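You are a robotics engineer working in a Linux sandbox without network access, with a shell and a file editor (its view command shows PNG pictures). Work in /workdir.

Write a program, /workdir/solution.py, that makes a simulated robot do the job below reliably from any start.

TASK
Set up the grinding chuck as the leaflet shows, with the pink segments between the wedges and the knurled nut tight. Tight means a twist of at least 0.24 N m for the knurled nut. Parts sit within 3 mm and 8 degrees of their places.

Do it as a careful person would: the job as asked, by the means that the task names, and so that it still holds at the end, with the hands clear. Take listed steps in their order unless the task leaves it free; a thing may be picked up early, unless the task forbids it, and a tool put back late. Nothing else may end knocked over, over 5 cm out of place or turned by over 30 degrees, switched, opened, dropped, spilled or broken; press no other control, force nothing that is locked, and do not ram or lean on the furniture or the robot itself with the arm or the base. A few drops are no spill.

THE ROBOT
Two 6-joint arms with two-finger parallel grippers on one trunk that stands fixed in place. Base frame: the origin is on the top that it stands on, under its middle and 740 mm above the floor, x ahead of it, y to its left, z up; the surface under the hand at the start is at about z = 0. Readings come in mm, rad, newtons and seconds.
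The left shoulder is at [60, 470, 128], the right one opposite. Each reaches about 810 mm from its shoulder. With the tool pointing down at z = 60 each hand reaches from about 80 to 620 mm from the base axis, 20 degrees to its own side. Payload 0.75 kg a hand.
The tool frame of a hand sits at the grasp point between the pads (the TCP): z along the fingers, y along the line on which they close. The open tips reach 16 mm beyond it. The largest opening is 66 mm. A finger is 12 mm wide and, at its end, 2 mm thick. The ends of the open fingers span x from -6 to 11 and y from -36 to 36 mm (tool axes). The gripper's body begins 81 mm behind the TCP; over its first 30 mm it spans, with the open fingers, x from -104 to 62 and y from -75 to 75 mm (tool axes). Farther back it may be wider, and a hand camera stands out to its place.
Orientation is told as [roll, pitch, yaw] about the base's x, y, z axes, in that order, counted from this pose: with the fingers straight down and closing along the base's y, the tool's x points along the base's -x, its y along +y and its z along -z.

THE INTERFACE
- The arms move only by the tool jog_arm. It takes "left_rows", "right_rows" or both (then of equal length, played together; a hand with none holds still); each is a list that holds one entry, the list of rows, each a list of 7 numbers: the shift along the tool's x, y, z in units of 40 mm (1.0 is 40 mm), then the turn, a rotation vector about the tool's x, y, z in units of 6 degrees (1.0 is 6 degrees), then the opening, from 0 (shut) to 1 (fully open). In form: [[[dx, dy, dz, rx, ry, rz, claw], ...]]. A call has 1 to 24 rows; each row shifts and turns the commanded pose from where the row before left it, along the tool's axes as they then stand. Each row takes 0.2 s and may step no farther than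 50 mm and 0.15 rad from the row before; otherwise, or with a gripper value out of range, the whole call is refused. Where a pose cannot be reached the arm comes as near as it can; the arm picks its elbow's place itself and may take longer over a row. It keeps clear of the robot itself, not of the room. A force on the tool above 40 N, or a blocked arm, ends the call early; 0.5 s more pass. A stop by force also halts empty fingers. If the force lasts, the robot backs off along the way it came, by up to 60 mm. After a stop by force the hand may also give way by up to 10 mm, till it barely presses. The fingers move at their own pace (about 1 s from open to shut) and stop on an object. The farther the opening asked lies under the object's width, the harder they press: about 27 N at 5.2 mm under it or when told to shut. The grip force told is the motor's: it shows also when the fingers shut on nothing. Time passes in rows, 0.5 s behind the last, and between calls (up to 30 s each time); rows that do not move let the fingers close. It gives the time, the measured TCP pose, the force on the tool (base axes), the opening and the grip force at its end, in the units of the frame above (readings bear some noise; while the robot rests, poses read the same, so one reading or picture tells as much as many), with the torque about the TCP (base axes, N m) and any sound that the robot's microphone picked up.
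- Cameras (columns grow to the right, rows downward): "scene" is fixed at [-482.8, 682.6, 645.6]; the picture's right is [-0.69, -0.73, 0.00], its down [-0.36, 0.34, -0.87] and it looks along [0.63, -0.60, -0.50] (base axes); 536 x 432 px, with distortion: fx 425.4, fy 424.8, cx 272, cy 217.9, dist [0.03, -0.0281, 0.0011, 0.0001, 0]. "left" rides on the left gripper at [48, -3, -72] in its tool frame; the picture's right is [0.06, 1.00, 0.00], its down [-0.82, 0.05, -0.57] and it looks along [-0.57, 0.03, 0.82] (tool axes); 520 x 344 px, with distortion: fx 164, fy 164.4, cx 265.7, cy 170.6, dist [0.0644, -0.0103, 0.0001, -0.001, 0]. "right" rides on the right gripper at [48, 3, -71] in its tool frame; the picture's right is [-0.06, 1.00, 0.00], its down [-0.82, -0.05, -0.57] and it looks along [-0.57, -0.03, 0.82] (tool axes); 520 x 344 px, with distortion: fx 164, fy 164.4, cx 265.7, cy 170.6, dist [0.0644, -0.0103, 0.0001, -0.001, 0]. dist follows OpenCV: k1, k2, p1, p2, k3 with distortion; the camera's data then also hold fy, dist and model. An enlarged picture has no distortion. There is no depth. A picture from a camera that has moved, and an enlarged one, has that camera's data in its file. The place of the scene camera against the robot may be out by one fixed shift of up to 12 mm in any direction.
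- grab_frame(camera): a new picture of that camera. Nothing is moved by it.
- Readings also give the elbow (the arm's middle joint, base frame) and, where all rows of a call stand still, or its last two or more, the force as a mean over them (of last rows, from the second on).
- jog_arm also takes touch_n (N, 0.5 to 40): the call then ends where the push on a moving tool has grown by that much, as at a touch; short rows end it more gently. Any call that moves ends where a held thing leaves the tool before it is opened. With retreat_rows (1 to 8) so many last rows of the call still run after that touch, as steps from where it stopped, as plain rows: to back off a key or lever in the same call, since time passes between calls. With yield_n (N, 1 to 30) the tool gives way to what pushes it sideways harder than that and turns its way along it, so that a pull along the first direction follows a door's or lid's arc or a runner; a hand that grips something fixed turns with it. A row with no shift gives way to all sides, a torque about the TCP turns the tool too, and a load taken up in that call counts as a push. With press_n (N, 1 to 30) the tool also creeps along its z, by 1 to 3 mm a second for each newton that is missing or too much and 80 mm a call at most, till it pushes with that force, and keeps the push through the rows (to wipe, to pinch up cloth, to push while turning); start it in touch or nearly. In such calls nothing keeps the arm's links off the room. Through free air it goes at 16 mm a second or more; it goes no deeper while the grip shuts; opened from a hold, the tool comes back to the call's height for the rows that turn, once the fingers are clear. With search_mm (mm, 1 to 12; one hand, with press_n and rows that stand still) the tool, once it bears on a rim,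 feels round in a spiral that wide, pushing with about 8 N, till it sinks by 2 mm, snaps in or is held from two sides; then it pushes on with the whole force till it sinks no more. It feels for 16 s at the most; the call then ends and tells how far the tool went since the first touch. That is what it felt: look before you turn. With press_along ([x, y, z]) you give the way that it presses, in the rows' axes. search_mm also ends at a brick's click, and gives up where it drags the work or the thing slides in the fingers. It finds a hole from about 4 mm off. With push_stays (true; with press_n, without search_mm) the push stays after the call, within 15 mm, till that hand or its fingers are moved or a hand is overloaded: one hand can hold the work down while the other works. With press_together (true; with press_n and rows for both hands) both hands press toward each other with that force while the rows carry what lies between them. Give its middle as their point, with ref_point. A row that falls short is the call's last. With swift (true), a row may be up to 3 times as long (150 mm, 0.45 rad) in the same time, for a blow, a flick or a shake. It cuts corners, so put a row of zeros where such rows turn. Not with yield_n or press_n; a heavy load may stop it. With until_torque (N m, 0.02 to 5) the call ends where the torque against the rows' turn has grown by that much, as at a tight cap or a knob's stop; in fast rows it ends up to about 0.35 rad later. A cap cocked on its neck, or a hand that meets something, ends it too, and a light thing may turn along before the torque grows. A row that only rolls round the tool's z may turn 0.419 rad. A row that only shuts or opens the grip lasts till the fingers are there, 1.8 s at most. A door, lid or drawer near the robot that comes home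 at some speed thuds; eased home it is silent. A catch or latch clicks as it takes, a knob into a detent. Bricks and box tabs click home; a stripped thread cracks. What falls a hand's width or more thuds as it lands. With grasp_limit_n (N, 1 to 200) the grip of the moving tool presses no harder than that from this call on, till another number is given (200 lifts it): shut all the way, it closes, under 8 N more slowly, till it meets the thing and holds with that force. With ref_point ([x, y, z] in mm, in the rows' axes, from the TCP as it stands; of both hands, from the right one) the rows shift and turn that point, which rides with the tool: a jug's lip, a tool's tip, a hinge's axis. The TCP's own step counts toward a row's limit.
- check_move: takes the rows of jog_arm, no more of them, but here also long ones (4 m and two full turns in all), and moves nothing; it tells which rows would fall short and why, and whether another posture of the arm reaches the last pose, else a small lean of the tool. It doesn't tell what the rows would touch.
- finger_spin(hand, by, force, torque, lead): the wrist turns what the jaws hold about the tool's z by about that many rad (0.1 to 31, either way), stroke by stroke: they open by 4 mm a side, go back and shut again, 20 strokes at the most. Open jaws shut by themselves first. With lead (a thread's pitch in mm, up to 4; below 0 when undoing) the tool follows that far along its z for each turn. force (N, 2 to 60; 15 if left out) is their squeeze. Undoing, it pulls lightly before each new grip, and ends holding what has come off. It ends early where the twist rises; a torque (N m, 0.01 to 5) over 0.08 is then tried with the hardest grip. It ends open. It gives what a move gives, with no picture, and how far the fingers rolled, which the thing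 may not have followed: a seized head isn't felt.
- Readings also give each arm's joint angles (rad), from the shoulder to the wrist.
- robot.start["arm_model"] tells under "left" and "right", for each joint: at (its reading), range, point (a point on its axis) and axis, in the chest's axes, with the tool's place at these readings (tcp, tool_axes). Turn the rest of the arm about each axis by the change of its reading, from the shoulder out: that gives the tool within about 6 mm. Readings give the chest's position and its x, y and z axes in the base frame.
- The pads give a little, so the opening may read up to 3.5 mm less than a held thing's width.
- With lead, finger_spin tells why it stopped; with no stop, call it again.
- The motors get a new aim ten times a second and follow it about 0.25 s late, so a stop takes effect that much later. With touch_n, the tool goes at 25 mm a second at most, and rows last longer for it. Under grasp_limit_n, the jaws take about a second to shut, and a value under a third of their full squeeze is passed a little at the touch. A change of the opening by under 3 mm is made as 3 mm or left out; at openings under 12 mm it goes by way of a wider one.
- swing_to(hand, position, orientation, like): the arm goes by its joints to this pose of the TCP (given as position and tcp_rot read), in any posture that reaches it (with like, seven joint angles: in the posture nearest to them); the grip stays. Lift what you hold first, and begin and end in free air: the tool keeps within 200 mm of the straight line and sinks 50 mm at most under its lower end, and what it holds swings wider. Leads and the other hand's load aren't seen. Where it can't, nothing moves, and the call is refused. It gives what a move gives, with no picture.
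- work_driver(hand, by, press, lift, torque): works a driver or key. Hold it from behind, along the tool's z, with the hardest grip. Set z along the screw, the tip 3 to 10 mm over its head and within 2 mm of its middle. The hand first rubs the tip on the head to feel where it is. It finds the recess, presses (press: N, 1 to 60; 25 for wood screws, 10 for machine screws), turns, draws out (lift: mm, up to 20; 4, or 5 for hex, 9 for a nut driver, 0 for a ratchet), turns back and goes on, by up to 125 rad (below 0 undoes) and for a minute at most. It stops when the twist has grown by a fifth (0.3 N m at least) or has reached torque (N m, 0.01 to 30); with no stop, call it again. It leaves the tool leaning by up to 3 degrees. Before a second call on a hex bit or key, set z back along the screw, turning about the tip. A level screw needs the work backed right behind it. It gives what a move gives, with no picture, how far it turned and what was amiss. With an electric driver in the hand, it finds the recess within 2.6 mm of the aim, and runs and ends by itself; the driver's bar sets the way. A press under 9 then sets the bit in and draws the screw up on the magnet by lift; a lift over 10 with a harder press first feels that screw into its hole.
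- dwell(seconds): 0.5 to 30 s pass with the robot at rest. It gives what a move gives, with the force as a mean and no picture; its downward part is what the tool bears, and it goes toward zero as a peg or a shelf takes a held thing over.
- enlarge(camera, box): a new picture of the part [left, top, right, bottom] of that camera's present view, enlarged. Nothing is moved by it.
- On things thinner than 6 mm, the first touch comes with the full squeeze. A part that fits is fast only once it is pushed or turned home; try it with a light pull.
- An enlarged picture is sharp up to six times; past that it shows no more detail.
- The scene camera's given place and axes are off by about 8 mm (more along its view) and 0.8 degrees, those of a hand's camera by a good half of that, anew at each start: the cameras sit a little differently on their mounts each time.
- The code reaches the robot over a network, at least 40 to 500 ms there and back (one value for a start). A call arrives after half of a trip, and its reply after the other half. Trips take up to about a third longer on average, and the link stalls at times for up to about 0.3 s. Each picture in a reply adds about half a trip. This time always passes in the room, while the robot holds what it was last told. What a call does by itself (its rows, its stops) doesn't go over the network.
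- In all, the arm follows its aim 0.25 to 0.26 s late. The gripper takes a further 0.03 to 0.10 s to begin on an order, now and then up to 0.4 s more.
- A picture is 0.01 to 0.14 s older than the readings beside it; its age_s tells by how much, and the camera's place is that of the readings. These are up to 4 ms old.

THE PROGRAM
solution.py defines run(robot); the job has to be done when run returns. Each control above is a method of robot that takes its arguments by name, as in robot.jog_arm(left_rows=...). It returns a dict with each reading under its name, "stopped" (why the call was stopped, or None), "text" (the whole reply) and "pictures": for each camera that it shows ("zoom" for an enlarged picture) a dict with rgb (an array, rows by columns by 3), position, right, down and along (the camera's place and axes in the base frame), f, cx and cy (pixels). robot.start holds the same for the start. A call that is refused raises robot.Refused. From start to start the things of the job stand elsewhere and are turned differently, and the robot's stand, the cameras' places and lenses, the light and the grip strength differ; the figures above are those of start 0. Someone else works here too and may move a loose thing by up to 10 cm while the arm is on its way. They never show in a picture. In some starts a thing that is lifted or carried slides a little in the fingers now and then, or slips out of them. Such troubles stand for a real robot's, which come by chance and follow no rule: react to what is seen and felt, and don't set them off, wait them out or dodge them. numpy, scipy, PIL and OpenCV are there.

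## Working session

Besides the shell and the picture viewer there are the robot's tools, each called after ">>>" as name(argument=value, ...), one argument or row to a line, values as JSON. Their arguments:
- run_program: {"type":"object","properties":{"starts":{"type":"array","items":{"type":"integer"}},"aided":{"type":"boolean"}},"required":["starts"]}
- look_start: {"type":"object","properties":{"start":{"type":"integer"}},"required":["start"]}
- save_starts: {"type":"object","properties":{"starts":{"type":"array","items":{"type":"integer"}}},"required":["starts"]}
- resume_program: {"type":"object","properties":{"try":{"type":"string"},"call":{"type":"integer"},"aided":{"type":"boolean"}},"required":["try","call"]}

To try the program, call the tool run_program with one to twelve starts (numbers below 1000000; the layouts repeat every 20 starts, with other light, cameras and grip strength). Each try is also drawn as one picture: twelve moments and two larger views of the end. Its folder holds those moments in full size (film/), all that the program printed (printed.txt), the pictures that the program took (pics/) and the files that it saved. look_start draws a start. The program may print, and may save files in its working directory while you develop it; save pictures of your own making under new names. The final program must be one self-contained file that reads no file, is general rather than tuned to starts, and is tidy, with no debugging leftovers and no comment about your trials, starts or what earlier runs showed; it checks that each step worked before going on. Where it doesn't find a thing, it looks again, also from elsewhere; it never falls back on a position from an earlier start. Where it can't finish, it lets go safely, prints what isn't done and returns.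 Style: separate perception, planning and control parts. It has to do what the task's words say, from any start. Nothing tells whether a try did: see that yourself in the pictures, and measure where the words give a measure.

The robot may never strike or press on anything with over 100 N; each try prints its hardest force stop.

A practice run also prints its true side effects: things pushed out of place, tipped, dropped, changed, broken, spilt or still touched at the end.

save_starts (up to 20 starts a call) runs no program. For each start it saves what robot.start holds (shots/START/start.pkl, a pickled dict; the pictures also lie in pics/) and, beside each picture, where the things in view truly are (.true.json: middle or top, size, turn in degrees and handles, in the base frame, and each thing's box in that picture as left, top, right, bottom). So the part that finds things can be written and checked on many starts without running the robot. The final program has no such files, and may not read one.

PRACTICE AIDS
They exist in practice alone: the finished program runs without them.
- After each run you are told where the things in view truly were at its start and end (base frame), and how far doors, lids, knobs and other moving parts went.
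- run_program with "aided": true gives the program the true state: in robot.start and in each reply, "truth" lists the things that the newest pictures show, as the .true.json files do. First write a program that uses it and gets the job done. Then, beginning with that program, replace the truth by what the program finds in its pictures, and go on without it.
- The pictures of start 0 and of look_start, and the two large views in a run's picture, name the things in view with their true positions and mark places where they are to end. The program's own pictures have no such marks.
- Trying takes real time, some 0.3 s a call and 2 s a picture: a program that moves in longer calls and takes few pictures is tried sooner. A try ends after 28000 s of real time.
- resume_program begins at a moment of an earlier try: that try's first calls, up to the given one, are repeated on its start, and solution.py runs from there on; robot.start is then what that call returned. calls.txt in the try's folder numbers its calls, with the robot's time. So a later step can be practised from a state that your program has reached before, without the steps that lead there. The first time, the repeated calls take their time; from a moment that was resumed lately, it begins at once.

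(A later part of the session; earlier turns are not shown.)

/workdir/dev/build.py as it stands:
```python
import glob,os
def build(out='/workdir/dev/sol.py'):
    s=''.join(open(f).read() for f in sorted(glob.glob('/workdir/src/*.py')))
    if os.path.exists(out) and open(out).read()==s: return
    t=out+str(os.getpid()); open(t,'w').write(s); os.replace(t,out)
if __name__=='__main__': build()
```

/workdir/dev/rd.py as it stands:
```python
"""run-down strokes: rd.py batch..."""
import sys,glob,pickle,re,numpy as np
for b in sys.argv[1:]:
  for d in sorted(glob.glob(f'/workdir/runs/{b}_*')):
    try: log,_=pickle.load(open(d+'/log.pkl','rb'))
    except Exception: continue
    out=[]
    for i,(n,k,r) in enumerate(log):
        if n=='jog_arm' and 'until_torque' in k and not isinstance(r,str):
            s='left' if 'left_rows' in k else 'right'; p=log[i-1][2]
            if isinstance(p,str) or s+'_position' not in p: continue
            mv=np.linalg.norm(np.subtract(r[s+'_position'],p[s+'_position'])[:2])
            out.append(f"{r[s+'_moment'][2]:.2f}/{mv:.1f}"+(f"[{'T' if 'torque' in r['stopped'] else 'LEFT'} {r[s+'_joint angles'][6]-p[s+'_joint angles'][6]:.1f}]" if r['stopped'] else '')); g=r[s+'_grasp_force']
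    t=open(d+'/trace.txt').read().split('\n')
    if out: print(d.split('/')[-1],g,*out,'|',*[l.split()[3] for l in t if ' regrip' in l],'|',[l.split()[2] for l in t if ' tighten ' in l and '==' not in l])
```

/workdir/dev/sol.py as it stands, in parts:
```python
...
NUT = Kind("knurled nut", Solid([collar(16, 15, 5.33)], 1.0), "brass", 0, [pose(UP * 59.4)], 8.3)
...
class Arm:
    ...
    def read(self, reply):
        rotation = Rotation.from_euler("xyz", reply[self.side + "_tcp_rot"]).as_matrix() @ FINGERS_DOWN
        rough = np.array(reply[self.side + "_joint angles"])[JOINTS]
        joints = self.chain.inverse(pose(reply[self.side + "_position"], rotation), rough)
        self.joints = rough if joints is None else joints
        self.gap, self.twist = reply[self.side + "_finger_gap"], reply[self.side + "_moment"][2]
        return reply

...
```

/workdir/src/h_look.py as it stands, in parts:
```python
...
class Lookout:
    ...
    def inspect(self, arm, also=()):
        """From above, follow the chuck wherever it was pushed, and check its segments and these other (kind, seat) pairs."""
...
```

```bash
cd /workdir; cat src/i_hand.py
```

```text
# --------------------------------------------------------------------- control: handling parts

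TIGHT = 0.24
WRIST_RANGE = 2.85


class Handler:
    """Carries out one transfer. held is the part's pose in the hand's frame while the fingers are shut on it."""

    def __init__(self, lookout, transfer):
        self.lookout, self.world = lookout, lookout.world
        self.arm, self.part, self.kind, self.grasp = transfer.arm, transfer.part, transfer.part.kind, transfer.grasp
        self.start, self.seat, self.held = transfer.start, transfer.seat, None
        self.bound_for = self.start @ self.grasp.hand
        self.goal = transfer.goal if self.seat is None else inv(self.world.chuck) @ transfer.goal

    # Seeing

    def close_box(self, T):
        return self.arm.box_round(apply(T, self.kind.solid.corners), 0.07)

    def chuck_box(self):
        return self.arm.box_round(apply(self.world.chuck, CHUCK.corners), 0.03)

    def see_part(self, shot, T):
        """The pose of the part that is to be picked, fitted from one near it."""
        found = fit_loose_part([shot], self.kind, [T], self.world.faces_near(T, self.part))
        if self.part not in self.world.parts or found.score < 0.3:
            self.world.forget(self.part)
            raise Trouble(f"the {self.kind.name} is not where it was")
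        seen = Part(self.kind, found.pose)
        if np.isinf(awkwardness(self.world, self.arm, seen.pose, self.grasp, PICK_PLAY - 5, self.part)):
            self.world.forget(self.part)
            self.world.parts.append(seen)
            raise Trouble(f"there is less room round the {self.kind.name} than it seemed")
        return found.pose

    def see_held(self, shot):
        """Find how the part sits between the fingers, where it may have slid or turned."""
        T, axes, pad = shot.hand @ self.held, np.kron(np.eye(2), self.held[:3, :3]), pose([3, 0, TIP - 5])
        slid = [shot.hand @ pad @ pose([x, 0, z]) @ pitched(a) @ inv(pad) @ self.held
                for x, z in ((0, 0), (0, 5), (0, 10), (5, 3), (-5, 3)) for a in (0, -12, 12, -25, 25)]
        found = refit(shot, self.kind.solid, T, axes.T @ doubt(4, 0.7, 4, 1.5, 6, 2) @ axes, self.world.faces_near(T), slid)
        if found.score < 0.3 or not self.holding():
            raise Trouble(f"the {self.kind.name} is not between the fingers as it should be")
        self.held = inv(shot.hand) @ found.pose

    def holding(self):
        return self.arm.claw == 0 and -5 < self.arm.gap - self.grasp.width < 3

    def aim(self):
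        """Look at the held part and its goal; gives the hand pose that puts it there."""
        shot = self.arm.shoot(self.close_box(self.arm.hand @ self.held), *[self.chuck_box()] * (self.seat is not None))
        self.see_held(shot)
        frame = pose() if self.seat is None else self.lookout.see_chuck(shot, apply(shot.hand @ self.held, self.kind.solid.triangles))
        return frame @ self.goal @ inv(self.held)

    def miss(self, target):
        return self.arm.miss(target, self.held[:3, 3])

    def check_seat(self):
        T = self.world.chuck @ self.goal
        shot = self.arm.shoot(self.close_box(T), self.chuck_box())
        chuck = self.lookout.see_chuck(shot, apply(T, self.kind.solid.triangles))
        if not self.lookout.check_seat(shot, chuck, self.kind, self.seat):
            raise Trouble(f"the {self.kind.name} does not sit right")

    # Picking

    def pick(self):
        arm, T = self.arm, self.start
        hand = T @ self.grasp.hand
        arm.grip(self.grasp.width + PICK_PLAY)
        self.lookout.travel(arm, raised(hand, max(45, 100 - hand[2, 3])))
        shot = arm.shoot(self.close_box(T), arm.box_round(column(90, 1, T[:2, 3]).reshape(-1, 3), 0))
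        self.lookout.take_in(shot)
        T = self.see_part(shot, T)
        hand = T @ self.grasp.hand
        if not arm.may_go(hand):
            raise Blocked(f"the hand would meet the robot at the {self.kind.name}")
        arm.line(raised(hand, apply(T, self.kind.solid.corners)[:, 2].max() + 12 - apply(hand, UP * TIP)[2]))
        T = self.see_part(arm.shoot(self.close_box(T)), T)
        hand = T @ self.grasp.hand
        arm.settle(raised(hand, arm.miss(hand)[1]), 1.5, 4)
        arm.line(raised(hand, 5), 10)
        self.world.forget(self.part)
        if not arm.settle(hand, 1.1, 1.2):
            raise Trouble(f"the fingers do not get round the {self.kind.name}")
        arm.relax()
        arm.grip(0)
        if not self.holding():
            raise Trouble(f"the fingers did not shut on the {self.kind.name}")
        self.held = pose([0, -apply(inv(arm.hand) @ T, self.grasp.contact)[1], 0]) @ inv(arm.hand) @ T
        hand = arm.hand
        arm.lift(20, 10)
        try:
            self.see_held(arm.shoot(self.close_box(arm.hand @ self.held)))
        except Trouble:
            if self.holding():
                self.lower(hand, 0)
            self.held = None
            raise

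    # Placing

    def carry(self, height):
        """Bring the part to this height above its goal; gives the hand pose for the goal itself, as far as it is known."""
        target = (pose() if self.seat is None else self.world.chuck) @ self.goal @ inv(self.held)
        self.lookout.travel(self.arm, raised(target, height), apply(self.held, self.kind.solid.points[::4]))
        return target

    def line_up(self, height):
        """Bring the part exactly above its goal, by sight; gives the hand pose for the goal itself."""
        bounds = (2.5, 4, 2.5) if self.seat is None else (0.9, 3, 1.0)
        for _ in range(4):
            target = self.aim()
            if np.all(np.abs(self.miss(raised(target, height))) < bounds):
                return target
            self.arm.settle(raised(target, height), 0.6 * bounds[0], 2, self.held[:3, 3])
        return target

    def lower(self, target, overshoot):
        """Go straight down in short steps till the part is there or is held up."""
        height = self.miss(target)[1]
        for goal in np.linspace(height, -overshoot, int(max(0, height + overshoot) / 5.5) + 2)[1:]:
            self.arm.line(raised(target, goal), 8, learn=False)
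            if self.miss(target)[1] > goal + 6:
                return self.arm.play([], 30, 4)

    def let_go(self):
        self.arm.relax()
        self.arm.grip(self.arm.gap + RELEASE_PLAY)
        self.held = None
        self.arm.lift(45)

    def stand_on_table(self):
        target = self.carry(12)
        with contextlib.suppress(Trouble):
            target = self.line_up(12)
        self.lower(target, 1.5)
        self.let_go()
        self.world.parts.append(Part(self.kind, self.goal))

    def goes_in(self, target):
        """Lower the part into its seat; tells whether it got there."""
        self.lower(target, 2)
        aside, above, _ = self.miss(self.aim())
        return aside < 2 and above < 4

    def lift_out(self, height):
        self.arm.lift(height - self.miss(self.world.chuck @ self.goal @ inv(self.held))[1], 10)

    def insert(self):
        """Put the part in its place, lifting it and aiming anew where it catches."""
        hover = self.kind.entry + 9
        self.carry(hover)
        for _ in range(4):
            if self.goes_in(self.line_up(hover)):
                return
            self.lift_out(hover)
        raise Trouble(f"the {self.kind.name} does not go into its place")

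    # The whole transfer

    def carry_out(self):
        self.pick()
        self.bound_for = (pose() if self.seat is None else self.world.chuck) @ self.goal @ self.grasp.hand
        if self.seat is None:
            return self.stand_on_table()
        self.insert()
        self.let_go()
        self.check_seat()

    def recover(self):
        """After trouble: stand a part that is still held on the table, free the hand, and see what became of the chuck."""
        arm, seat, at_chuck = self.arm, self.seat, apart(self.arm.hand, self.world.chuck) < 100
        if self.held is not None and self.holding():
            with contextlib.suppress(Trouble):
                arm.lift(25, 10)
                self.seat, self.goal = None, set_down_pose(self.world, arm, self.kind, self.grasp, arm.hand)
                self.stand_on_table()
        if self.held is not None and self.holding():
            with contextlib.suppress(Trouble):
                self.lower(raised(arm.hand, -apply(arm.hand @ self.held, self.kind.solid.corners)[:, 2].min()), 0)
        arm.withdraw(self.grasp.width + RELEASE_PLAY)
        if at_chuck:
            self.lookout.inspect(arm, [(self.kind, seat)] * (seat is not None))


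class NutHandler(Handler):
    """Starts the nut on its thread. It is only ever turned clockwise on the stud, so the wrist is wound back beforehand."""

    def insert(self):
        joints = self.arm.calibration.joints(self.world.chuck @ self.goal @ inv(self.held))
        self.goal = self.goal @ yawed(np.degrees(WRIST_RANGE + joints[5] * self.arm.chain.mirror))
        super().insert()

    def on_stud(self):
        aside, above, _ = self.miss(self.aim())
        return aside < 2 and above < NUT.entry + 1.5

    def goes_in(self, target):
        """Set the nut on the stud and give it one stroke; tells whether it then withstands a light pull."""
        self.lower(raised(target, NUT.entry), 2)
        if not self.on_stud():
            return False
        self.arm.roll(WRIST_RANGE - self.arm.wrist, until_torque=0.15)
        self.arm.line(raised(self.arm.hand, 6), 8, learn=False)
        return self.on_stud()

    def lift_out(self, height):
        super().lift_out(height)
        self.arm.roll(-WRIST_RANGE - self.arm.wrist)


class Shover:
    """Carries out one shove."""

    def __init__(self, lookout, shove):
        self.lookout, self.shove, self.arm, self.bound_for = lookout, shove, shove.arm, shove.start

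    def carry_out(self):
        arm, shove, world = self.arm, self.shove, self.lookout.world
        arm.grip(shove.gap)
        self.lookout.travel(arm, raised(shove.start, 45))
        world.forget(shove.part)
        arm.settle(raised(shove.start, 45), 1.5, 4)
        arm.line(raised(shove.start, 5), 10)
        if not arm.settle(shove.start, 1.5, 1.5):
            raise Trouble(f"the fingers do not get behind the {shove.part.kind.name}")
        arm.line(shove.end, 10, learn=False)
        arm.lift(60)
        world.setbacks.append((arm, shove.start, 1))
        self.lookout.search(arm.hand)

    def recover(self):
        self.arm.withdraw(self.shove.gap)


class Tightener:
    """Runs the nut down the stud, stroke by stroke, and tightens it.

    nut is its pose as it was seen last, and twist is the most that it has withstood.
    """

    GRASP, OPEN = Grasp(UP * 3, hand_down([0, 0, 0], 0), 0, 32, pad=0), 52

    def __init__(self, lookout, arm):
        self.lookout, self.arm, self.twist = lookout, arm, 0.0
        self.nut = raised(lookout.world.chuck @ NUT.seats[0], NUT.entry - 2)

    def see_nut(self):
        """Gives the hand pose, at the present yaw, that has the nut in the middle of the fingers."""
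        shot = self.arm.shoot(self.arm.box_round(apply(self.nut, NUT.solid.corners), 0.1))
        others = [pose(shift) @ self.nut for shift in itertools.product((0, -4, 4), repeat=3)]
        found = refit(shot, NUT.solid, self.nut, doubt(2, 2, 3, 0.5, 0.5, 1), NO_TRIANGLES, others, 0.55)
        if found.score < 0.4:
            raise Trouble("the nut is not where it was")
        self.nut = pose(found.pose[:3, 3])
        return hand_down(self.nut[:3, 3] + UP * self.GRASP.hand[2, 3], yaw_of(self.arm.hand) + 180)

    def wind_back(self):
        self.arm.grip(self.OPEN)
        self.arm.roll(-WRIST_RANGE - self.arm.wrist)

    def approach(self):
        self.nut[:2, 3] = self.lookout.world.chuck[:2, 3]
        self.lookout.travel(self.arm, view_of(self.arm, self.nut, 0, self.nut[2, 3] + 50, 0))
        self.wind_back()
        self.arm.settle(raised(self.see_nut(), 25), 1.5, 4)
        self.arm.line(raised(self.see_nut(), 3), 10)

    def regrip(self):
        """Open, turn back, and centre the open fingers on the nut."""
        self.wind_back()
        if not self.arm.settle(self.see_nut(), 1.0, 2.0):
            raise Trouble("the fingers do not get round the nut")
        self.arm.relax()

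    def stroke(self):
        """Turn the nut as far as the wrist goes; tells whether it resisted.

        Near its seat this is done step by step, since fingers that slide on round a stopped nut lose it.
        """
        arm, steps = self.arm, 18 if self.nut[2, 3] < NUT.seats[0][2, 3] + 1.5 else 1
        angle = (WRIST_RANGE - arm.wrist) / steps
        return any(arm.roll(angle, until_torque=0.15) or arm.twist > 0.2 or apart(arm.hand, self.nut) > 4 for _ in range(steps))

    def run_down(self):
        """Give the nut whole turns of the wrist till it resists."""
        self.approach()
        for _ in range(10):
            self.regrip()
            self.arm.grip(0)
            if self.stroke():
                return self.arm.withdraw(self.OPEN)
        raise Trouble("the nut turns without end")

    def creep(self, steps):
        """Turn on in small steps and give the twist that is read after each."""
        for _ in range(steps):
            if self.arm.roll(0.06):
                raise Trouble("the hand was stopped while it turned the nut")
            yield self.arm.twist

    def strain(self):
        """Turn slowly till the nut resists well beyond tight or the fingers begin to slide round it.

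        Gives the greatest steady twist, less the wrist's friction.
        """
        friction = np.mean(list(self.creep(4)))
        self.arm.grip(0)
        readings, best, start = [], 0.0, self.arm.hand
        for reading in self.creep(50):
            readings.append(reading - friction)
            best = max(best, np.sum(readings[-3:]) / 3)
            if best > 1.5 * TIGHT or apart(self.arm.hand, start) > 4:
                break
        return best

    def tighten(self):
        self.approach()
        for _ in range(4):
            self.regrip()
            if self.nut[2, 3] > NUT.seats[0][2, 3] + 2:
                raise Trouble("the nut sticks above its place")
            self.twist = max(self.twist, self.strain())
            if self.twist > 1.3 * TIGHT:
                break
        self.arm.withdraw(self.OPEN)


# ------------------------------------------------------------------------------------- the job

def transfer_one(lookout, kind):
    """Plan and carry out one transfer of a part of this kind; gives the arm that worked."""
    world = lookout.world
    if not world.loose(kind):
        raise Trouble(f"a {kind.name} is nowhere to be seen")
    transfer = plan_transfer(world, lookout.arms, kind)
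    if isinstance(transfer, Shove):
        handler = Shover(lookout, transfer)
    else:
        handler = (NutHandler if kind is NUT and transfer.seat is not None else Handler)(lookout, transfer)
    try:
        handler.carry_out()
    except Trouble as trouble:
        print(f"Trying again: {trouble}.")
        world.setbacks.append((handler.arm, handler.bound_for, np.inf if isinstance(trouble, Blocked) else 1))
        handler.recover()
        lookout.search(handler.arm.hand)
    return handler.arm


def assemble(lookout):
    """Bring the parts onto the chuck in the leaflet's order; gives the arm that is out at work."""
    world = lookout.world
    lookout.search(world.chuck)
    for _ in range(60):
        kind = world.next_kind()
        if kind is None:
            return max(lookout.arms, key=lambda arm: apart(arm.hand, parked_pose(arm)))
        if kind in world.missing():
            lookout.search(world.chuck)
        arm = transfer_one(lookout, kind)
        if kind is SEGMENT and world.next_kind() is STAR:
            lookout.inspect(arm)
    raise Trouble(f"too many tries with the {kind.name} failed")


def screw_down(lookout, arm):
    """Gives the twist that the nut took."""
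    tightener = Tightener(lookout, arm)
    for _ in range(4):
        try:
            tightener.run_down()
            tightener.tighten()
        except Trouble as trouble:
            print(f"Trying again: {trouble}.")
            arm.withdraw(tightener.OPEN)
        lookout.inspect(arm, [(NUT, 0)] * (tightener.twist == 0))
        if not lookout.world.seated(NUT):
            raise Trouble("the nut is not on its stud")
        if tightener.twist >= TIGHT:
            break
    return tightener.twist


def set_up_chuck(lookout):
    """Do the job; where it comes to a halt, go on from a fresh look at the table. Gives the twist that the nut took."""
    for tries_left in (2, 1, 0):
        try:
            return screw_down(lookout, assemble(lookout))
        except Trouble as trouble:
            if not tries_left:
                raise
            print(f"Looking round anew: {trouble}.")
        lookout.world.parts = lookout.world.seated()
        for arm in lookout.arms:
            arm.withdraw(arm.gap)


def run(robot):
    world, twist_taken = World(), 0.0
    lookout = Lookout([Arm(robot, side) for side in ("right", "left")], world)
    try:
        lookout.prepare()
        twist_taken = set_up_chuck(lookout)
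    except (Trouble, robot.Refused) as trouble:
        print(f"Giving up: {trouble}.")
    for kind in KINDS:
        if world.free_seats(kind):
            print(f"Not done: {len(world.free_seats(kind))} x {kind.name} not in place.")
    if twist_taken < TIGHT:
        print(f"Not done: the nut is not known to be tight; it took {twist_taken:.2f} N m.")
    for arm in lookout.arms:
        with contextlib.suppress(Trouble):
            arm.follow(plan_route(world, arm, parked_pose(arm)))
```

```bash
cd /workdir; python3 - <<'E'
import re
p='src/i_hand.py'
s=open(p).read()
s=s.replace("lookout.inspect(arm, [(NUT, 0)] * (tightener.twist == 0))","lookout.inspect(arm, [] if tightener.twist else [(NUT, 0)])")
open(p,'w').write(s)
E
python3 dev/build.py; grep -n "by_hub" src/*.py; cat src/h_look.py
```

```text
src/f_plan.py:368:    for rise, by_hub in itertools.product((0, 20, 45, 75, 120, -50, -100), (False, True)):
src/f_plan.py:372:        via = [np.r_[hub[:5], leg[-1][5]] for leg in (up, down)] * by_hub


# ---------------------------------------------------------------------- control: looking around

SURVEY_TILES = ([90, 0, 285, 130], [245, 0, 440, 130])
CHUCK_TILE = [130, 0, 390, 173]
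SURVEY_PLACES = ([(175, y) for y in (330, 230, 130, 30)],
                 [(x, y) for x, ys in ((250, (0, 90, 180, 270, 380)), (110, (280, 190, 100))) for y in ys])
# Yaw from the arm's heading, height, distance back from the axis, roll and pitch.
CHUCK_VIEWS = ((0, 170, 30, 0, 0), (-50, 115, 30, 8, 0), (-100, 150, 20, 0, 10), (-150, 115, 30, -8, 0),
               (-20, 115, 30, 0, -10), (50, 150, 30, 8, 0), (100, 115, 20, 0, 10), (150, 130, 30, -8, 0))


def survey_pose(arm, x, y):
    return hand_down([x, arm.sign * y, 250], -arm.sign * 90)


def parked_pose(arm):
    return survey_pose(arm, 200, 370)


def view_of(arm, T, yaw, height, back, roll=0, pitch=0):
    heading = np.degrees(np.arctan2(*(T[:2, 3] - arm.chain.pivots[0, :2])[::-1]))
    return hand_down([*T[:2, 3], height], heading + yaw) @ pose([-back, 0, 0], turn(np.radians([roll, pitch, 0])))


def survey_shots(arm, places, park=False):
    shots = []
    for place in places:
        arm.go(survey_pose(arm, *place))
        shots.append(arm.shoot(*SURVEY_TILES))
    if park:
        arm.go(parked_pose(arm))
    return shots


def sight_fingers(arm):
    """Tie the camera to the hand by looking at the fingertips."""
    calibration = arm.calibration
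    for y, gap in itertools.product((330, 400, 260, 190), (30, FULL_GAP)):
        arm.go(survey_pose(arm, 175, y))
        arm.grip(gap)
        shot = arm.shoot(arm.box_round(apply(arm.hand, finger_outline(arm.gap).points), 0.1))
        found = fit_fingers(shot)
        if found.score > 0.8:
            calibration.finger_sights.append(calibration.sight(shot, found, doubt(0.3, 0.3, 0.5, 0.2, 0.2, 0.2)))
        if len(calibration.finger_sights) == 2:
            break
    if not calibration.finger_sights:
        raise Trouble(f"the {arm.side} camera does not make out its fingers")
    adjust([calibration], pose())


def sight_chuck(arm, chuck):
    """Calibrate an arm by looking at the chuck from many sides; gives the chuck's pose as this arm sees it."""
    calibration, shots = arm.calibration, []
    for yaw, height, *others in CHUCK_VIEWS:
        views = [view_of(arm, chuck, yaw, z, *others) for z in (height, 115)]
        for view in [T for T in views if arm.reaches(T)][:1]:
            arm.go(view)
            shot = arm.shoot(CHUCK_TILE)
            found = fit_chuck_roughly(shot, chuck)
            if found.score > 0.5:
                shots.append(shot)
                calibration.chuck_sights.append(calibration.sight(shot, found, doubt(0.4, 0.4, 0.4, 0.15, 0.15, 30)))
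                chuck = adjust([calibration], chuck)
    if len(shots) < 5:
        raise Trouble(f"the {arm.side} camera does not make out the chuck")
    for shot in shots:
        shot.update()
    turned = turn_to_pins(shots[::2], chuck)
    chuck = turned @ yawed(60 * round(yaw_of(inv(turned) @ chuck) / 60))
    calibration.chuck_sights = [calibration.sight(shot, fit([shot], CHUCK, chuck, doubt(3, 3, 3, 1, 1, 2), (6, 3, 2, 1.5)),
                                                  doubt(0.25, 0.25, 0.25, 0.07, 0.07, 0.1)) for shot in shots]
    return chuck


class Lookout:
    """Keeps the world up to date with the hands' cameras."""

    def __init__(self, arms, world):
        self.arms, self.world, self.wood = arms, world, {}

    def prepare(self):
        """Calibrate both arms and find everything on the table."""
        for arm in self.arms:
            arm.line(hand_down([200, arm.sign * 380, 250], 0), 30)
            arm.go(parked_pose(arm))
            arm.resync()
        chuck, shots = None, []
        for count, arm in enumerate(self.arms, 1):
            sight_fingers(arm)
            own = survey_shots(arm, SURVEY_PLACES[0])
            self.wood[arm.calibration] = wood_colour(own)
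            chuck = sight_chuck(arm, self.seek("chuck", find_chuck, own, [arm]) if chuck is None else chuck)
            chuck = adjust([a.calibration for a in self.arms[:count]], chuck)
            arm.go(parked_pose(arm))
            shots += own
        for shot in shots:
            shot.update()
        self.world.furnish(chuck, self.seek("leaflet", lambda views: find_leaflet(views, self.wood), shots, self.arms))
        for shot in shots:
            self.take_in(shot)

    @staticmethod
    def seek(name, find, shots, arms):
        """Find the chuck or the leaflet in these shots, or else in new ones from other places."""
        found = find(shots)
        if found is None:
            found = find([shot for arm in arms for shot in survey_shots(arm, SURVEY_PLACES[1], park=True)])
        if found is None:
            raise Trouble(f"the {name} is not to be seen")
        return found

    def travel(self, arm, goal, load=None):
        """Take a hand to a pose, round everything that is known, after parking the other one."""
        for other in self.arms:
            if other is not arm and apart(other.hand, parked_pose(other)) > 40:
                other.follow(plan_route(self.world, other, parked_pose(other)))
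        arm.follow(plan_route(self.world, arm, goal, load))

    def search(self, near):
        """Look for missing parts from more and more places, beginning near a pose."""
        for places in SURVEY_PLACES:
            views = [(arm, survey_pose(arm, *place)) for arm in self.arms for place in places]
            for arm, view in sorted(views, key=lambda entry: apart(entry[1], near)):
                if self.world.missing() and arm.reaches(view):
                    self.travel(arm, view)
                    for part in self.take_in(arm.shoot(*SURVEY_TILES), self.world.missing()):
                        self.examine(arm, part)

    def examine(self, arm, part):
        """Look at a part from three sides, since it may have fallen in any way."""
        world, shots = self.world, []
        for view in filter(arm.reaches, (view_of(arm, pose(part.middle), yaw, 130, -10) for yaw in (-110, 0, 110))):
            with contextlib.suppress(Blocked):
                self.travel(arm, view)
                shots.append(arm.shoot(arm.box_round(apply(part.pose, part.kind.solid.corners), 0.1)))
        if len(shots) > 1:
            world.forget(part)
            found = fit_any_way(shots, part.kind, part.pose, world.faces_near(part.pose))
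            if found.score > 0.5 and not world.in_chuck(apply(found.pose, part.kind.solid.corners)):
                world.parts.append(Part(part.kind, found.pose))

    def see_chuck(self, shot, blockers):
        """The chuck's pose as an arm has to take it in its present posture."""
        prior = doubt(1.5, 1.5, 1.5, 0.3, 0.3, 0.5)
        return self.follow_chuck(fit([shot], self.world.assembly(), self.world.chuck, prior, (10, 5, 3, 2), blockers))

    def follow_chuck(self, found):
        world = self.world
        if found.score < 0.28:
            raise Trouble("the chuck is not where it was")
        if apart(found.pose, world.chuck) > 2 or abs(yaw_of(inv(world.chuck) @ found.pose)) > 1.2:
            world.furnish(yawed(yaw_of(found.pose), [*found.pose[:2, 3], 0]), world.leaflet)
        return found.pose

    def check_seat(self, shot, chuck, kind, seat):
        """Note whether a part sits in a seat, stands askew there or is not there at all; tells whether it sits."""
        world, goal = self.world, chuck @ kind.seats[seat]
        noted = next((p for p in world.seated(kind) if p.seat == seat), None)
        blockers = apply(chuck, world.assembly(noted).triangles)
        if len(visible_points(shot, kind.solid, goal, blockers)) < 60:
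            return noted is not None
        others = [raised(goal, z) for z in np.arange(4, kind.entry + 4, 4)]
        others += [goal @ pose([0, 0, a / 6]) @ pitched(a) for a in (8, 16, 24, 32) if kind is SEGMENT]
        found = refit(shot, kind.solid, goal, table_doubt(goal, 3, 4 if kind is NUT else 2, 1.5, 4), blockers, others, 0.55)
        error, top = inv(goal) @ found.pose, UP * kind.height
        shift, eye = apply(error, top) - top, apply(inv(goal), shot.camera[:3, 3]) - top
        # No part lies below its seat: a little below, it was taken to be too far away; far below, it is something else.
        there = found.score > (0.38 if kind in (SEGMENT, STAR) else 0.5) and shift[2] > -4
        shift -= eye / eye[2] * min(shift[2], 0)
        shift[2] -= min(shift[2], kind.entry if kind is NUT else 2)
        sits = there and np.linalg.norm(shift) < 2.8 and angle_between(error, pose()) < 7
        world.forget(noted)
        world.parts = [p for p in world.parts if p.seat is not None or p.kind is not kind or apart(p.pose, goal) > 15]
        if there:
            world.parts.append(Part(kind, world.chuck @ kind.seats[seat] @ (pose() if sits else error), seat if sits else None))
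        return sits

    def inspect(self, arm, also=()):
        """From above, follow the chuck wherever it was pushed, and check its segments and these other (kind, seat) pairs."""
        world = self.world
        views = [(a, view_of(a, world.chuck, 0, height, 30)) for height in (170, 130) for a in (arm, *self.arms)]
        arm, view = max(views, key=lambda entry: entry[0].reaches(entry[1]))
        self.travel(arm, view)
        shot, shifts = arm.shoot(CHUCK_TILE), np.arange(-24, 25, 12)
        others = [world.chuck @ yawed(a, [x, y, 0]) for x in shifts for y in shifts for a in (0, -10, 10)]
        chuck = self.follow_chuck(refit(shot, world.assembly(), world.chuck, doubt(6, 6, 1.5, 0.3, 0.3, 4), NO_TRIANGLES, others, 0.42))
        for kind, seat in [(SEGMENT, p.seat) for p in world.seated(SEGMENT)] + list(also):
            self.check_seat(shot, chuck, kind, seat)

    def take_in(self, shot, strays=()):
        """Check the loose parts that a shot should show, drop those that it doesn't, and add what is new in it; gives that."""
        world, doubtful = self.world, []
        for part in world.loose():
            blockers = world.faces_near(part.pose, part)
            if in_plain_view(shot, part.kind.solid, part.pose, blockers):
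                score = fit_loose_part([shot], part.kind, [part.pose], blockers).score
                if score < 0.5:
                    world.parts.remove(part)
                    doubtful += [part] * bool(score > 0.27)
        found = find_parts(shot, self.wood[shot.calibration], world.known_faces(), apply(world.chuck, CHUCK.triangles), strays)
        new = [Part(kind, result.pose) for kind, result in found]
        for part in new + doubtful:
            same = [p for p in doubtful if p.kind is part.kind and p.matches(part.pose)]
            if all(np.linalg.norm((part.middle - p.middle)[:2 if p.seat is None else 3]) > 17 for p in world.parts):
                world.parts.append(same[0] if same else part)
        return [part for part in new if part in world.parts]
```

```bash
cd /workdir; python3 dev/rep.py 039 | cut -c1-220 | head -80; cd dev; timeout 200 python3 rd.py 039 | cut -c1-220 | head -60
```

```text
039_start211 n=14 worst (2.0, 0, 'segment') tilt 0 chuck [165.   0.] -90.0 ['0.328'] 743 end t 934 cpu 50 transfers 16
     743 Traceback (most recent call last):
    PRINTED ['Traceback (most recent call last):', '  File "/workdir/dev/tr.py", line 84, in run', '    try: (job or sol.run)(r)', '         ~~~~~~~~~~~~~~~~^^^', '  File "/workdir/dev/sol.py", line 2086, in run', '    t
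039_start213 n=15 worst (1.0, 0, 'wedge') tilt 0 chuck [165.  -1.] -90.0 ['0.321'] 709 end t 1022 cpu 45 transfers 16
     709 Traceback (most recent call last):
    PRINTED ['Traceback (most recent call last):', '  File "/workdir/dev/tr.py", line 84, in run', '    try: (job or sol.run)(r)', '         ~~~~~~~~~~~~~~~~^^^', '  File "/workdir/dev/sol.py", line 2086, in run', '    t
039_start223 n=15 worst (1.4, 0, 'segment') tilt 0 chuck [165.   0.] -90.0 ['0.375'] 721 end t 951 cpu 52 transfers 17
     721 Traceback (most recent call last):
    PRINTED ['Traceback (most recent call last):', '  File "/workdir/dev/tr.py", line 84, in run', '    try: (job or sol.run)(r)', '         ~~~~~~~~~~~~~~~~^^^', '  File "/workdir/dev/sol.py", line 2086, in run', '    t
039_start224 n=15 worst (1.4, 0, 'segment') tilt 0 chuck [165.   0.] -90.0 ['0.263', '0.314'] 839 end t 1142 cpu 64 transfers 19
     151 TROUBLE in see_part : the steel wedge is not where it was score 0.04
     154  search ['steel wedge']
     441 TROUBLE in travel : the left arm stopped in row 6 (left hand): the held thing left the tool score 0.74
     444  search ['pink segment']
     839 Traceback (most recent call last):
    PRINTED ['Traceback (most recent call last):', '  File "/workdir/dev/tr.py", line 84, in run', '    try: (job or sol.run)(r)', '         ~~~~~~~~~~~~~~~~^^^', '  File "/workdir/dev/sol.py", line 2086, in run', '    t
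039_start228 n=15 worst (1.0, 0, 'wedge') tilt 0 chuck [165. -51.] -90.0 ['0.332'] 746 end t 964 cpu 48 transfers 16
     746 Traceback (most recent call last):
    PRINTED ['Traceback (most recent call last):', '  File "/workdir/dev/tr.py", line 84, in run', '    try: (job or sol.run)(r)', '         ~~~~~~~~~~~~~~~~^^^', '  File "/workdir/dev/sol.py", line 2086, in run', '    t
039_start229 n=15 worst (1.4, 0, 'washer') tilt 0 chuck [165.  -1.] -90.0 ['0.246', '0.295', '0.349'] 822 end t 1053 cpu 51 transfers 16
     822 Traceback (most recent call last):
    PRINTED ['Traceback (most recent call last):', '  File "/workdir/dev/tr.py", line 84, in run', '    try: (job or sol.run)(r)', '         ~~~~~~~~~~~~~~~~^^^', '  File "/workdir/dev/sol.py", line 2086, in run', '    t
039_start230 n=15 worst (1.4, 0, 'segment') tilt 0 chuck [165. -50.] -90.0 ['0.294', '0.179', '0.202', '0.242'] 836 end t 1109 cpu 58 transfers 17
     203 TROUBLE in see_part : the steel wedge is not where it was score 0.06
     206  search ['steel wedge']
     836 Traceback (most recent call last):
    PRINTED ['Traceback (most recent call last):', '  File "/workdir/dev/tr.py", line 84, in run', '    try: (job or sol.run)(r)', '         ~~~~~~~~~~~~~~~~^^^', '  File "/workdir/dev/sol.py", line 2086, in run', '    t
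039_start231 n=14 worst (1.0, 0, 'wedge') tilt 0 chuck [165.   0.] -90.0 ['0.299', '0.28', '0.31', '0.315'] 841 end t 1089 cpu 56 transfers 18
     458  STOP stopped in row 3 (left hand): the force on the tool passed its limit at 40  [1.9, -21.2, 3.0] [183.2 -55.2  83.2]
     458 TROUBLE in lower : the left arm stopped in row 3 (left hand): the force on the tool passed its limit at 40 N (the readings are from afte
     476  seat segment 5 False 0.33 191 [-2.9 -0.1  2.5 -0.6 -2.  -0.5]
     559 TROUBLE in travel : the left arm stopped in row 16 (left hand): the held thing left the tool score 0.6
     562  search ['star clamp']
     841 Traceback (most recent call last):
    PRINTED ['Traceback (most recent call last):', '  File "/workdir/dev/tr.py", line 84, in run', '    try: (job or sol.run)(r)', '         ~~~~~~~~~~~~~~~~^^^', '  File "/workdir/dev/sol.py", line 2086, in run', '    t
039_start235 n=15 worst (1.0, 0, 'wedge') tilt 0 chuck [165.   0.] -90.0 ['0.371'] 694 end t 864 cpu 57 transfers 17
     86 TROUBLE in see_part : the steel wedge is not where it was score 0.02
     89  search ['steel wedge']
     694 Traceback (most recent call last):
    PRINTED ['Traceback (most recent call last):', '  File "/workdir/dev/tr.py", line 84, in run', '    try: (job or sol.run)(r)', '         ~~~~~~~~~~~~~~~~^^^', '  File "/workdir/dev/sol.py", line 2086, in run', '    t
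039_start237 n=15 worst (2.0, 0, 'segment') tilt 0 chuck [165.   1.] -89.0 ['0.375'] 854 end t 1117 cpu 65 transfers 20
     191 TROUBLE in pick : the right arm stopped in row 5 (right hand): the held thing left the tool score 0.8
     194  search ['steel wedge']
     256 TROUBLE in see_part : the steel wedge is not where it was score 0.02
     259  search ['steel wedge']
     662 TROUBLE in travel : the right arm stopped in row 15 (right hand): the held thing left the tool score 0.83
     665  search ['thick washer']
     723 TROUBLE in travel : the right arm stopped in row 10 (right hand): the held thing left the tool score 0.85
     726  search ['knurled nut']
     854 Traceback (most recent call last):
    PRINTED ['Traceback (most recent call last):', '  File "/workdir/dev/tr.py", line 84, in run', '    try: (job or sol.run)(r)', '         ~~~~~~~~~~~~~~~~^^^', '  File "/workdir/dev/sol.py", line 2086, in run', '    t
039_start211 23.7 0.08/0.5 0.03/0.3 0.04/0.6 0.08/0.1 0.06/0.3 0.09/0.3 0.08/0.3 0.12/0.2 0.03/0.3 0.05/0.2 0.13/0.5 0.11/0.3 0.07/0.2 0.04/0.2 0.12/0.3 0.17/0.2 0.33/0.5 | 6.17 4.85 3.44 2.07 0.63 0.02 | ['0.328']
039_start213 25.1 0.00/0.0 0.02/0.1 0.08/0.1 0.07/0.2 0.06/0.3 0.01/0.2 0.08/0.6 0.00/0.3 0.11/0.5 0.04/0.2 0.05/0.3 0.06/0.5 0.08/0.3 0.04/0.2 0.07/0.4 0.12/0.4 0.24/0.3 | 6.08 4.41 3.23 1.88 0.37 -0.21 | ['0.321']
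039_start223 26.2 0.00/0.4 0.03/0.5 0.02/0.3 0.03/0.8 0.01/0.3 0.02/0.4 0.01/0.4 0.06/0.4 0.04/0.1 0.00/0.3 0.02/0.4 0.03/0.5 -0.02/0.4 0.02/0.1 0.07/0.3 0.14/0.6 0.38/0.8 | 6.33 4.88 3.56 2.27 1.0 0.2 | ['0.375']
039_start224 21.5 0.02/0.7 0.06/0.1 0.01/0.2 0.01/0.2 0.05/0.0 0.07/0.0 0.06/0.0 0.05/0.0 0.09/0.1 0.03/0.0 0.07/0.0 0.04/0.0 0.05/0.1 0.10/0.0 0.08/0.1 0.15/0.1 0.25/0.1 | 6.08 4.83 3.43 1.92 0.69 -0.13 -0.39 | ['0.263'
039_start228 33.5 0.16/0.5 0.10/0.2 0.06/0.4 0.03/0.2 -0.01/0.1 0.04/0.1 -0.01/0.0 0.02/0.0 0.04/0.1 0.03/0.0 -0.05/0.1 0.02/0.3 0.04/0.0 0.00/0.1 0.02/0.0 0.11/0.1 0.34/0.0 | 6.0 4.54 3.13 1.95 0.35 -0.24 | ['0.332']
039_start229 23.9 0.09/0.4 0.09/0.3 0.02/0.1 0.05/0.4 0.03/0.1 0.09/0.3 0.07/0.2 0.10/0.1 0.05/0.1 0.07/0.1 0.10/0.2 0.04/0.2 0.02/0.1 -0.01/0.2 0.05/0.4 0.19/0.1 0.27/0.2 | 5.81 4.27 3.03 1.94 0.54 -0.66 -0.48 -0.63 | [
039_start230 22.2 0.08/0.7 0.01/0.1 0.02/0.2 0.05/0.1 -0.01/0.3 0.05/0.2 0.04/0.1 0.09/0.3 0.08/0.4 0.08/0.3 0.06/0.3 0.09/0.1 0.00/0.3 0.10/0.2 0.04/0.4 0.10/0.4 0.28/0.4 | 6.14 4.73 3.24 1.93 0.87 -0.13 -0.18 -0.32 -0.
039_start231 21.6 0.09/0.4 0.10/0.3 0.10/0.1 0.15/0.2 0.01/0.2 0.11/0.2 0.11/0.2 0.13/0.1 0.10/0.2 0.06/0.1 0.12/0.3 0.03/0.2 0.07/0.2 0.07/0.2 0.08/0.6 0.17/0.2 0.26/0.4 | 6.22 4.9 3.35 2.0 0.69 -0.29 -0.26 -0.09 -0.1 |
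039_start235 33.0 0.09/0.6 -0.01/0.7 0.03/0.1 0.11/0.2 0.01/0.4 0.00/0.4 0.07/0.4 0.07/0.4 0.04/0.6 0.06/0.4 0.10/0.7 0.09/0.4 0.09/0.0 0.00/0.3 -0.02/0.6 0.08/0.3 0.26/0.2 | 6.04 4.87 3.45 2.06 0.59 -0.23 | ['0.371']
039_start237 32.7 0.08/0.2 0.07/0.2 0.07/0.4 0.08/0.1 0.03/0.0 0.06/0.1 0.04/0.0 0.06/0.1 0.03/0.1 0.00/0.1 0.05/0.0 0.08/0.1 0.09/0.1 0.04/0.1 0.01/0.1 0.10/0.1 0.22/0.1 | 6.21 4.85 3.58 1.93 0.69 -0.07 | ['0.375']
```

```bash
cd /workdir; awk '$1>=440 && $1<=500' runs/039_start231/trace.txt | cut -c1-230; ls runs/039_start231; sed -n 445,480p runs/039_start231/calls.txt | cut -c1-200
```

```text
444  held 0.76 [ 0.2 -0.1 -0.7  0.1 -0.1  0.1] 19.8
448  held 0.77 [ 0.2  0.1 -0.6  0.3 -0.1  0.1] 19.8
448  aim [-2.3 -0.1 31.5  0.2 -0.4  0.1] chuck 0.56 [ 0.7 -0.6 -1.3  0.5  0.2  0.1]
456  held 0.75 [ 0.2  0.1 -0.6  0.3 -0.1  0.1] 19.8
456  aim [-0.1 -0.3 30.6  0.1  0.1  0.2] chuck 0.58 [ 0.7 -0.7 -1.7  0.5  0.2  0.1]
458  STOP stopped in row 3 (left hand): the force on the tool passed its limit at 40  [1.9, -21.2, 3.0] [183.2 -55.2  83.2]
458 TROUBLE in lower : the left arm stopped in row 3 (left hand): the force on the tool passed its limit at 40 N (the readings are from after the stop) score 0.58
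458  recover 19.8 True
461  held 0.78 [ 0.3 -0.2 -0.7  0.2 -0.1  0.1] 19.8
461  aim [ 1.3 -3.5 20.6 -2.6 -0.5  0.3] chuck 0.58 [ 0.7 -0.7 -1.7  0.5  0.2  0.1]
465  held 0.77 [ 0.3 -0.1 -0.7  0.2 -0.1  0.1] 19.8
465  aim [-0.2 -0.2 13.3 -0.3  0.1 -0.1] chuck 0.58 [ 0.7 -0.7 -1.7  0.5  0.2  0.1]
468  lower -0.4 [0.2, -3.8, 4.8]
476  inspect 0.54 [158.5   1.5  -0.4   0.2   0.2   0.5]
476  seat segment 3 True 0.65 182 [-0.6 -0.1 -0.3  0.2  0.2 -0.4]
476  seat segment 2 True 0.55 65 [-0.5  0.5 -0.3 -0.1  0.2  0.4]
476  seat segment 1 True 0.69 134 [-0.1 -0.3 -0.3 -0.4 -0.   0.2]
476  seat segment 4 True 0.71 175 [ 0.   0.7  1.4  0.6 -0.2  0.3]
476  seat segment 5 False 0.33 191 [-2.9 -0.1  2.5 -0.6 -2.  -0.5]
476 == pink segment left seat 5 tilt 0 0 width 20.5 from [100. 240.  32.] up 1.0 t 623
480  part 0.79 [ 0.5 -2.9 -1.6  0.  -0.2 -0.5]
483  part 0.79 [-0.2  0.2 -0.3  0.  -0.   0.1]
489  held 0.8 [ 0.5  0.5  0.4  0.  -0.4 -0. ] 19.8
492  held 0.77 [ 0.5  0.6  0.5  0.1 -0.4  0.1] 19.8
492  aim [-2.   0.1 31.4  0.4 -0.5  0.2] chuck 0.55 [ 0.1 -0.9 -1.   0.3  0.3  0.1]
495  held 0.78 [ 0.5  0.6  0.5  0.1 -0.4  0.1] 19.8
495  aim [-0.4  0.1 29.2  0.1  0.  -0.4] chuck 0.54 [-0.  -0.7 -0.8  0.3  0.3  0.1]
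calls.txt
exam_565.pkl
film
film.png
log.pkl
pics
printed.txt
sol_used.txt
solution.py
state_111.pkl
state_145.pkl
state_179.pkl
state_217.pkl
state_257.pkl
state_288.pkl
state_322.pkl
state_357.pkl
state_390.pkl
state_431.pkl
state_476.pkl
state_508.pkl
state_545.pkl
state_571.pkl
state_610.pkl
state_640.pkl
state_682.pkl
state_80.pkl
state_end.pkl
survey.pkl
trace.txt
445 577.9 s jog_arm
446 582.7 s jog_arm
447 583.4 s enlarge
448 583.6 s enlarge
449 585.2 s jog_arm
450 586.7 s jog_arm
451 587.9 s jog_arm
452 589.2 s jog_arm
453 590.5 s jog_arm
454 591.7 s jog_arm
455 591.8 s enlarge
456 592.1 s enlarge
457 593.6 s jog_arm
458 595.1 s jog_arm
459 597.0 s jog_arm
460 602.7 s jog_arm
461 602.8 s enlarge
462 604.2 s jog_arm
463 605.4 s jog_arm
464 606.7 s jog_arm
465 606.8 s enlarge
466 608.2 s jog_arm
467 609.4 s jog_arm
468 610.7 s jog_arm
469 611.7 s jog_arm
470 613.0 s jog_arm
471 615.2 s jog_arm
472 616.3 s jog_arm
473 617.8 s jog_arm
474 618.6 s swing_to
475 622.7 s jog_arm
476 622.9 s enlarge
477 624.8 s jog_arm
478 629.5 s jog_arm
479 629.7 s enlarge
480 629.9 s enlarge
```

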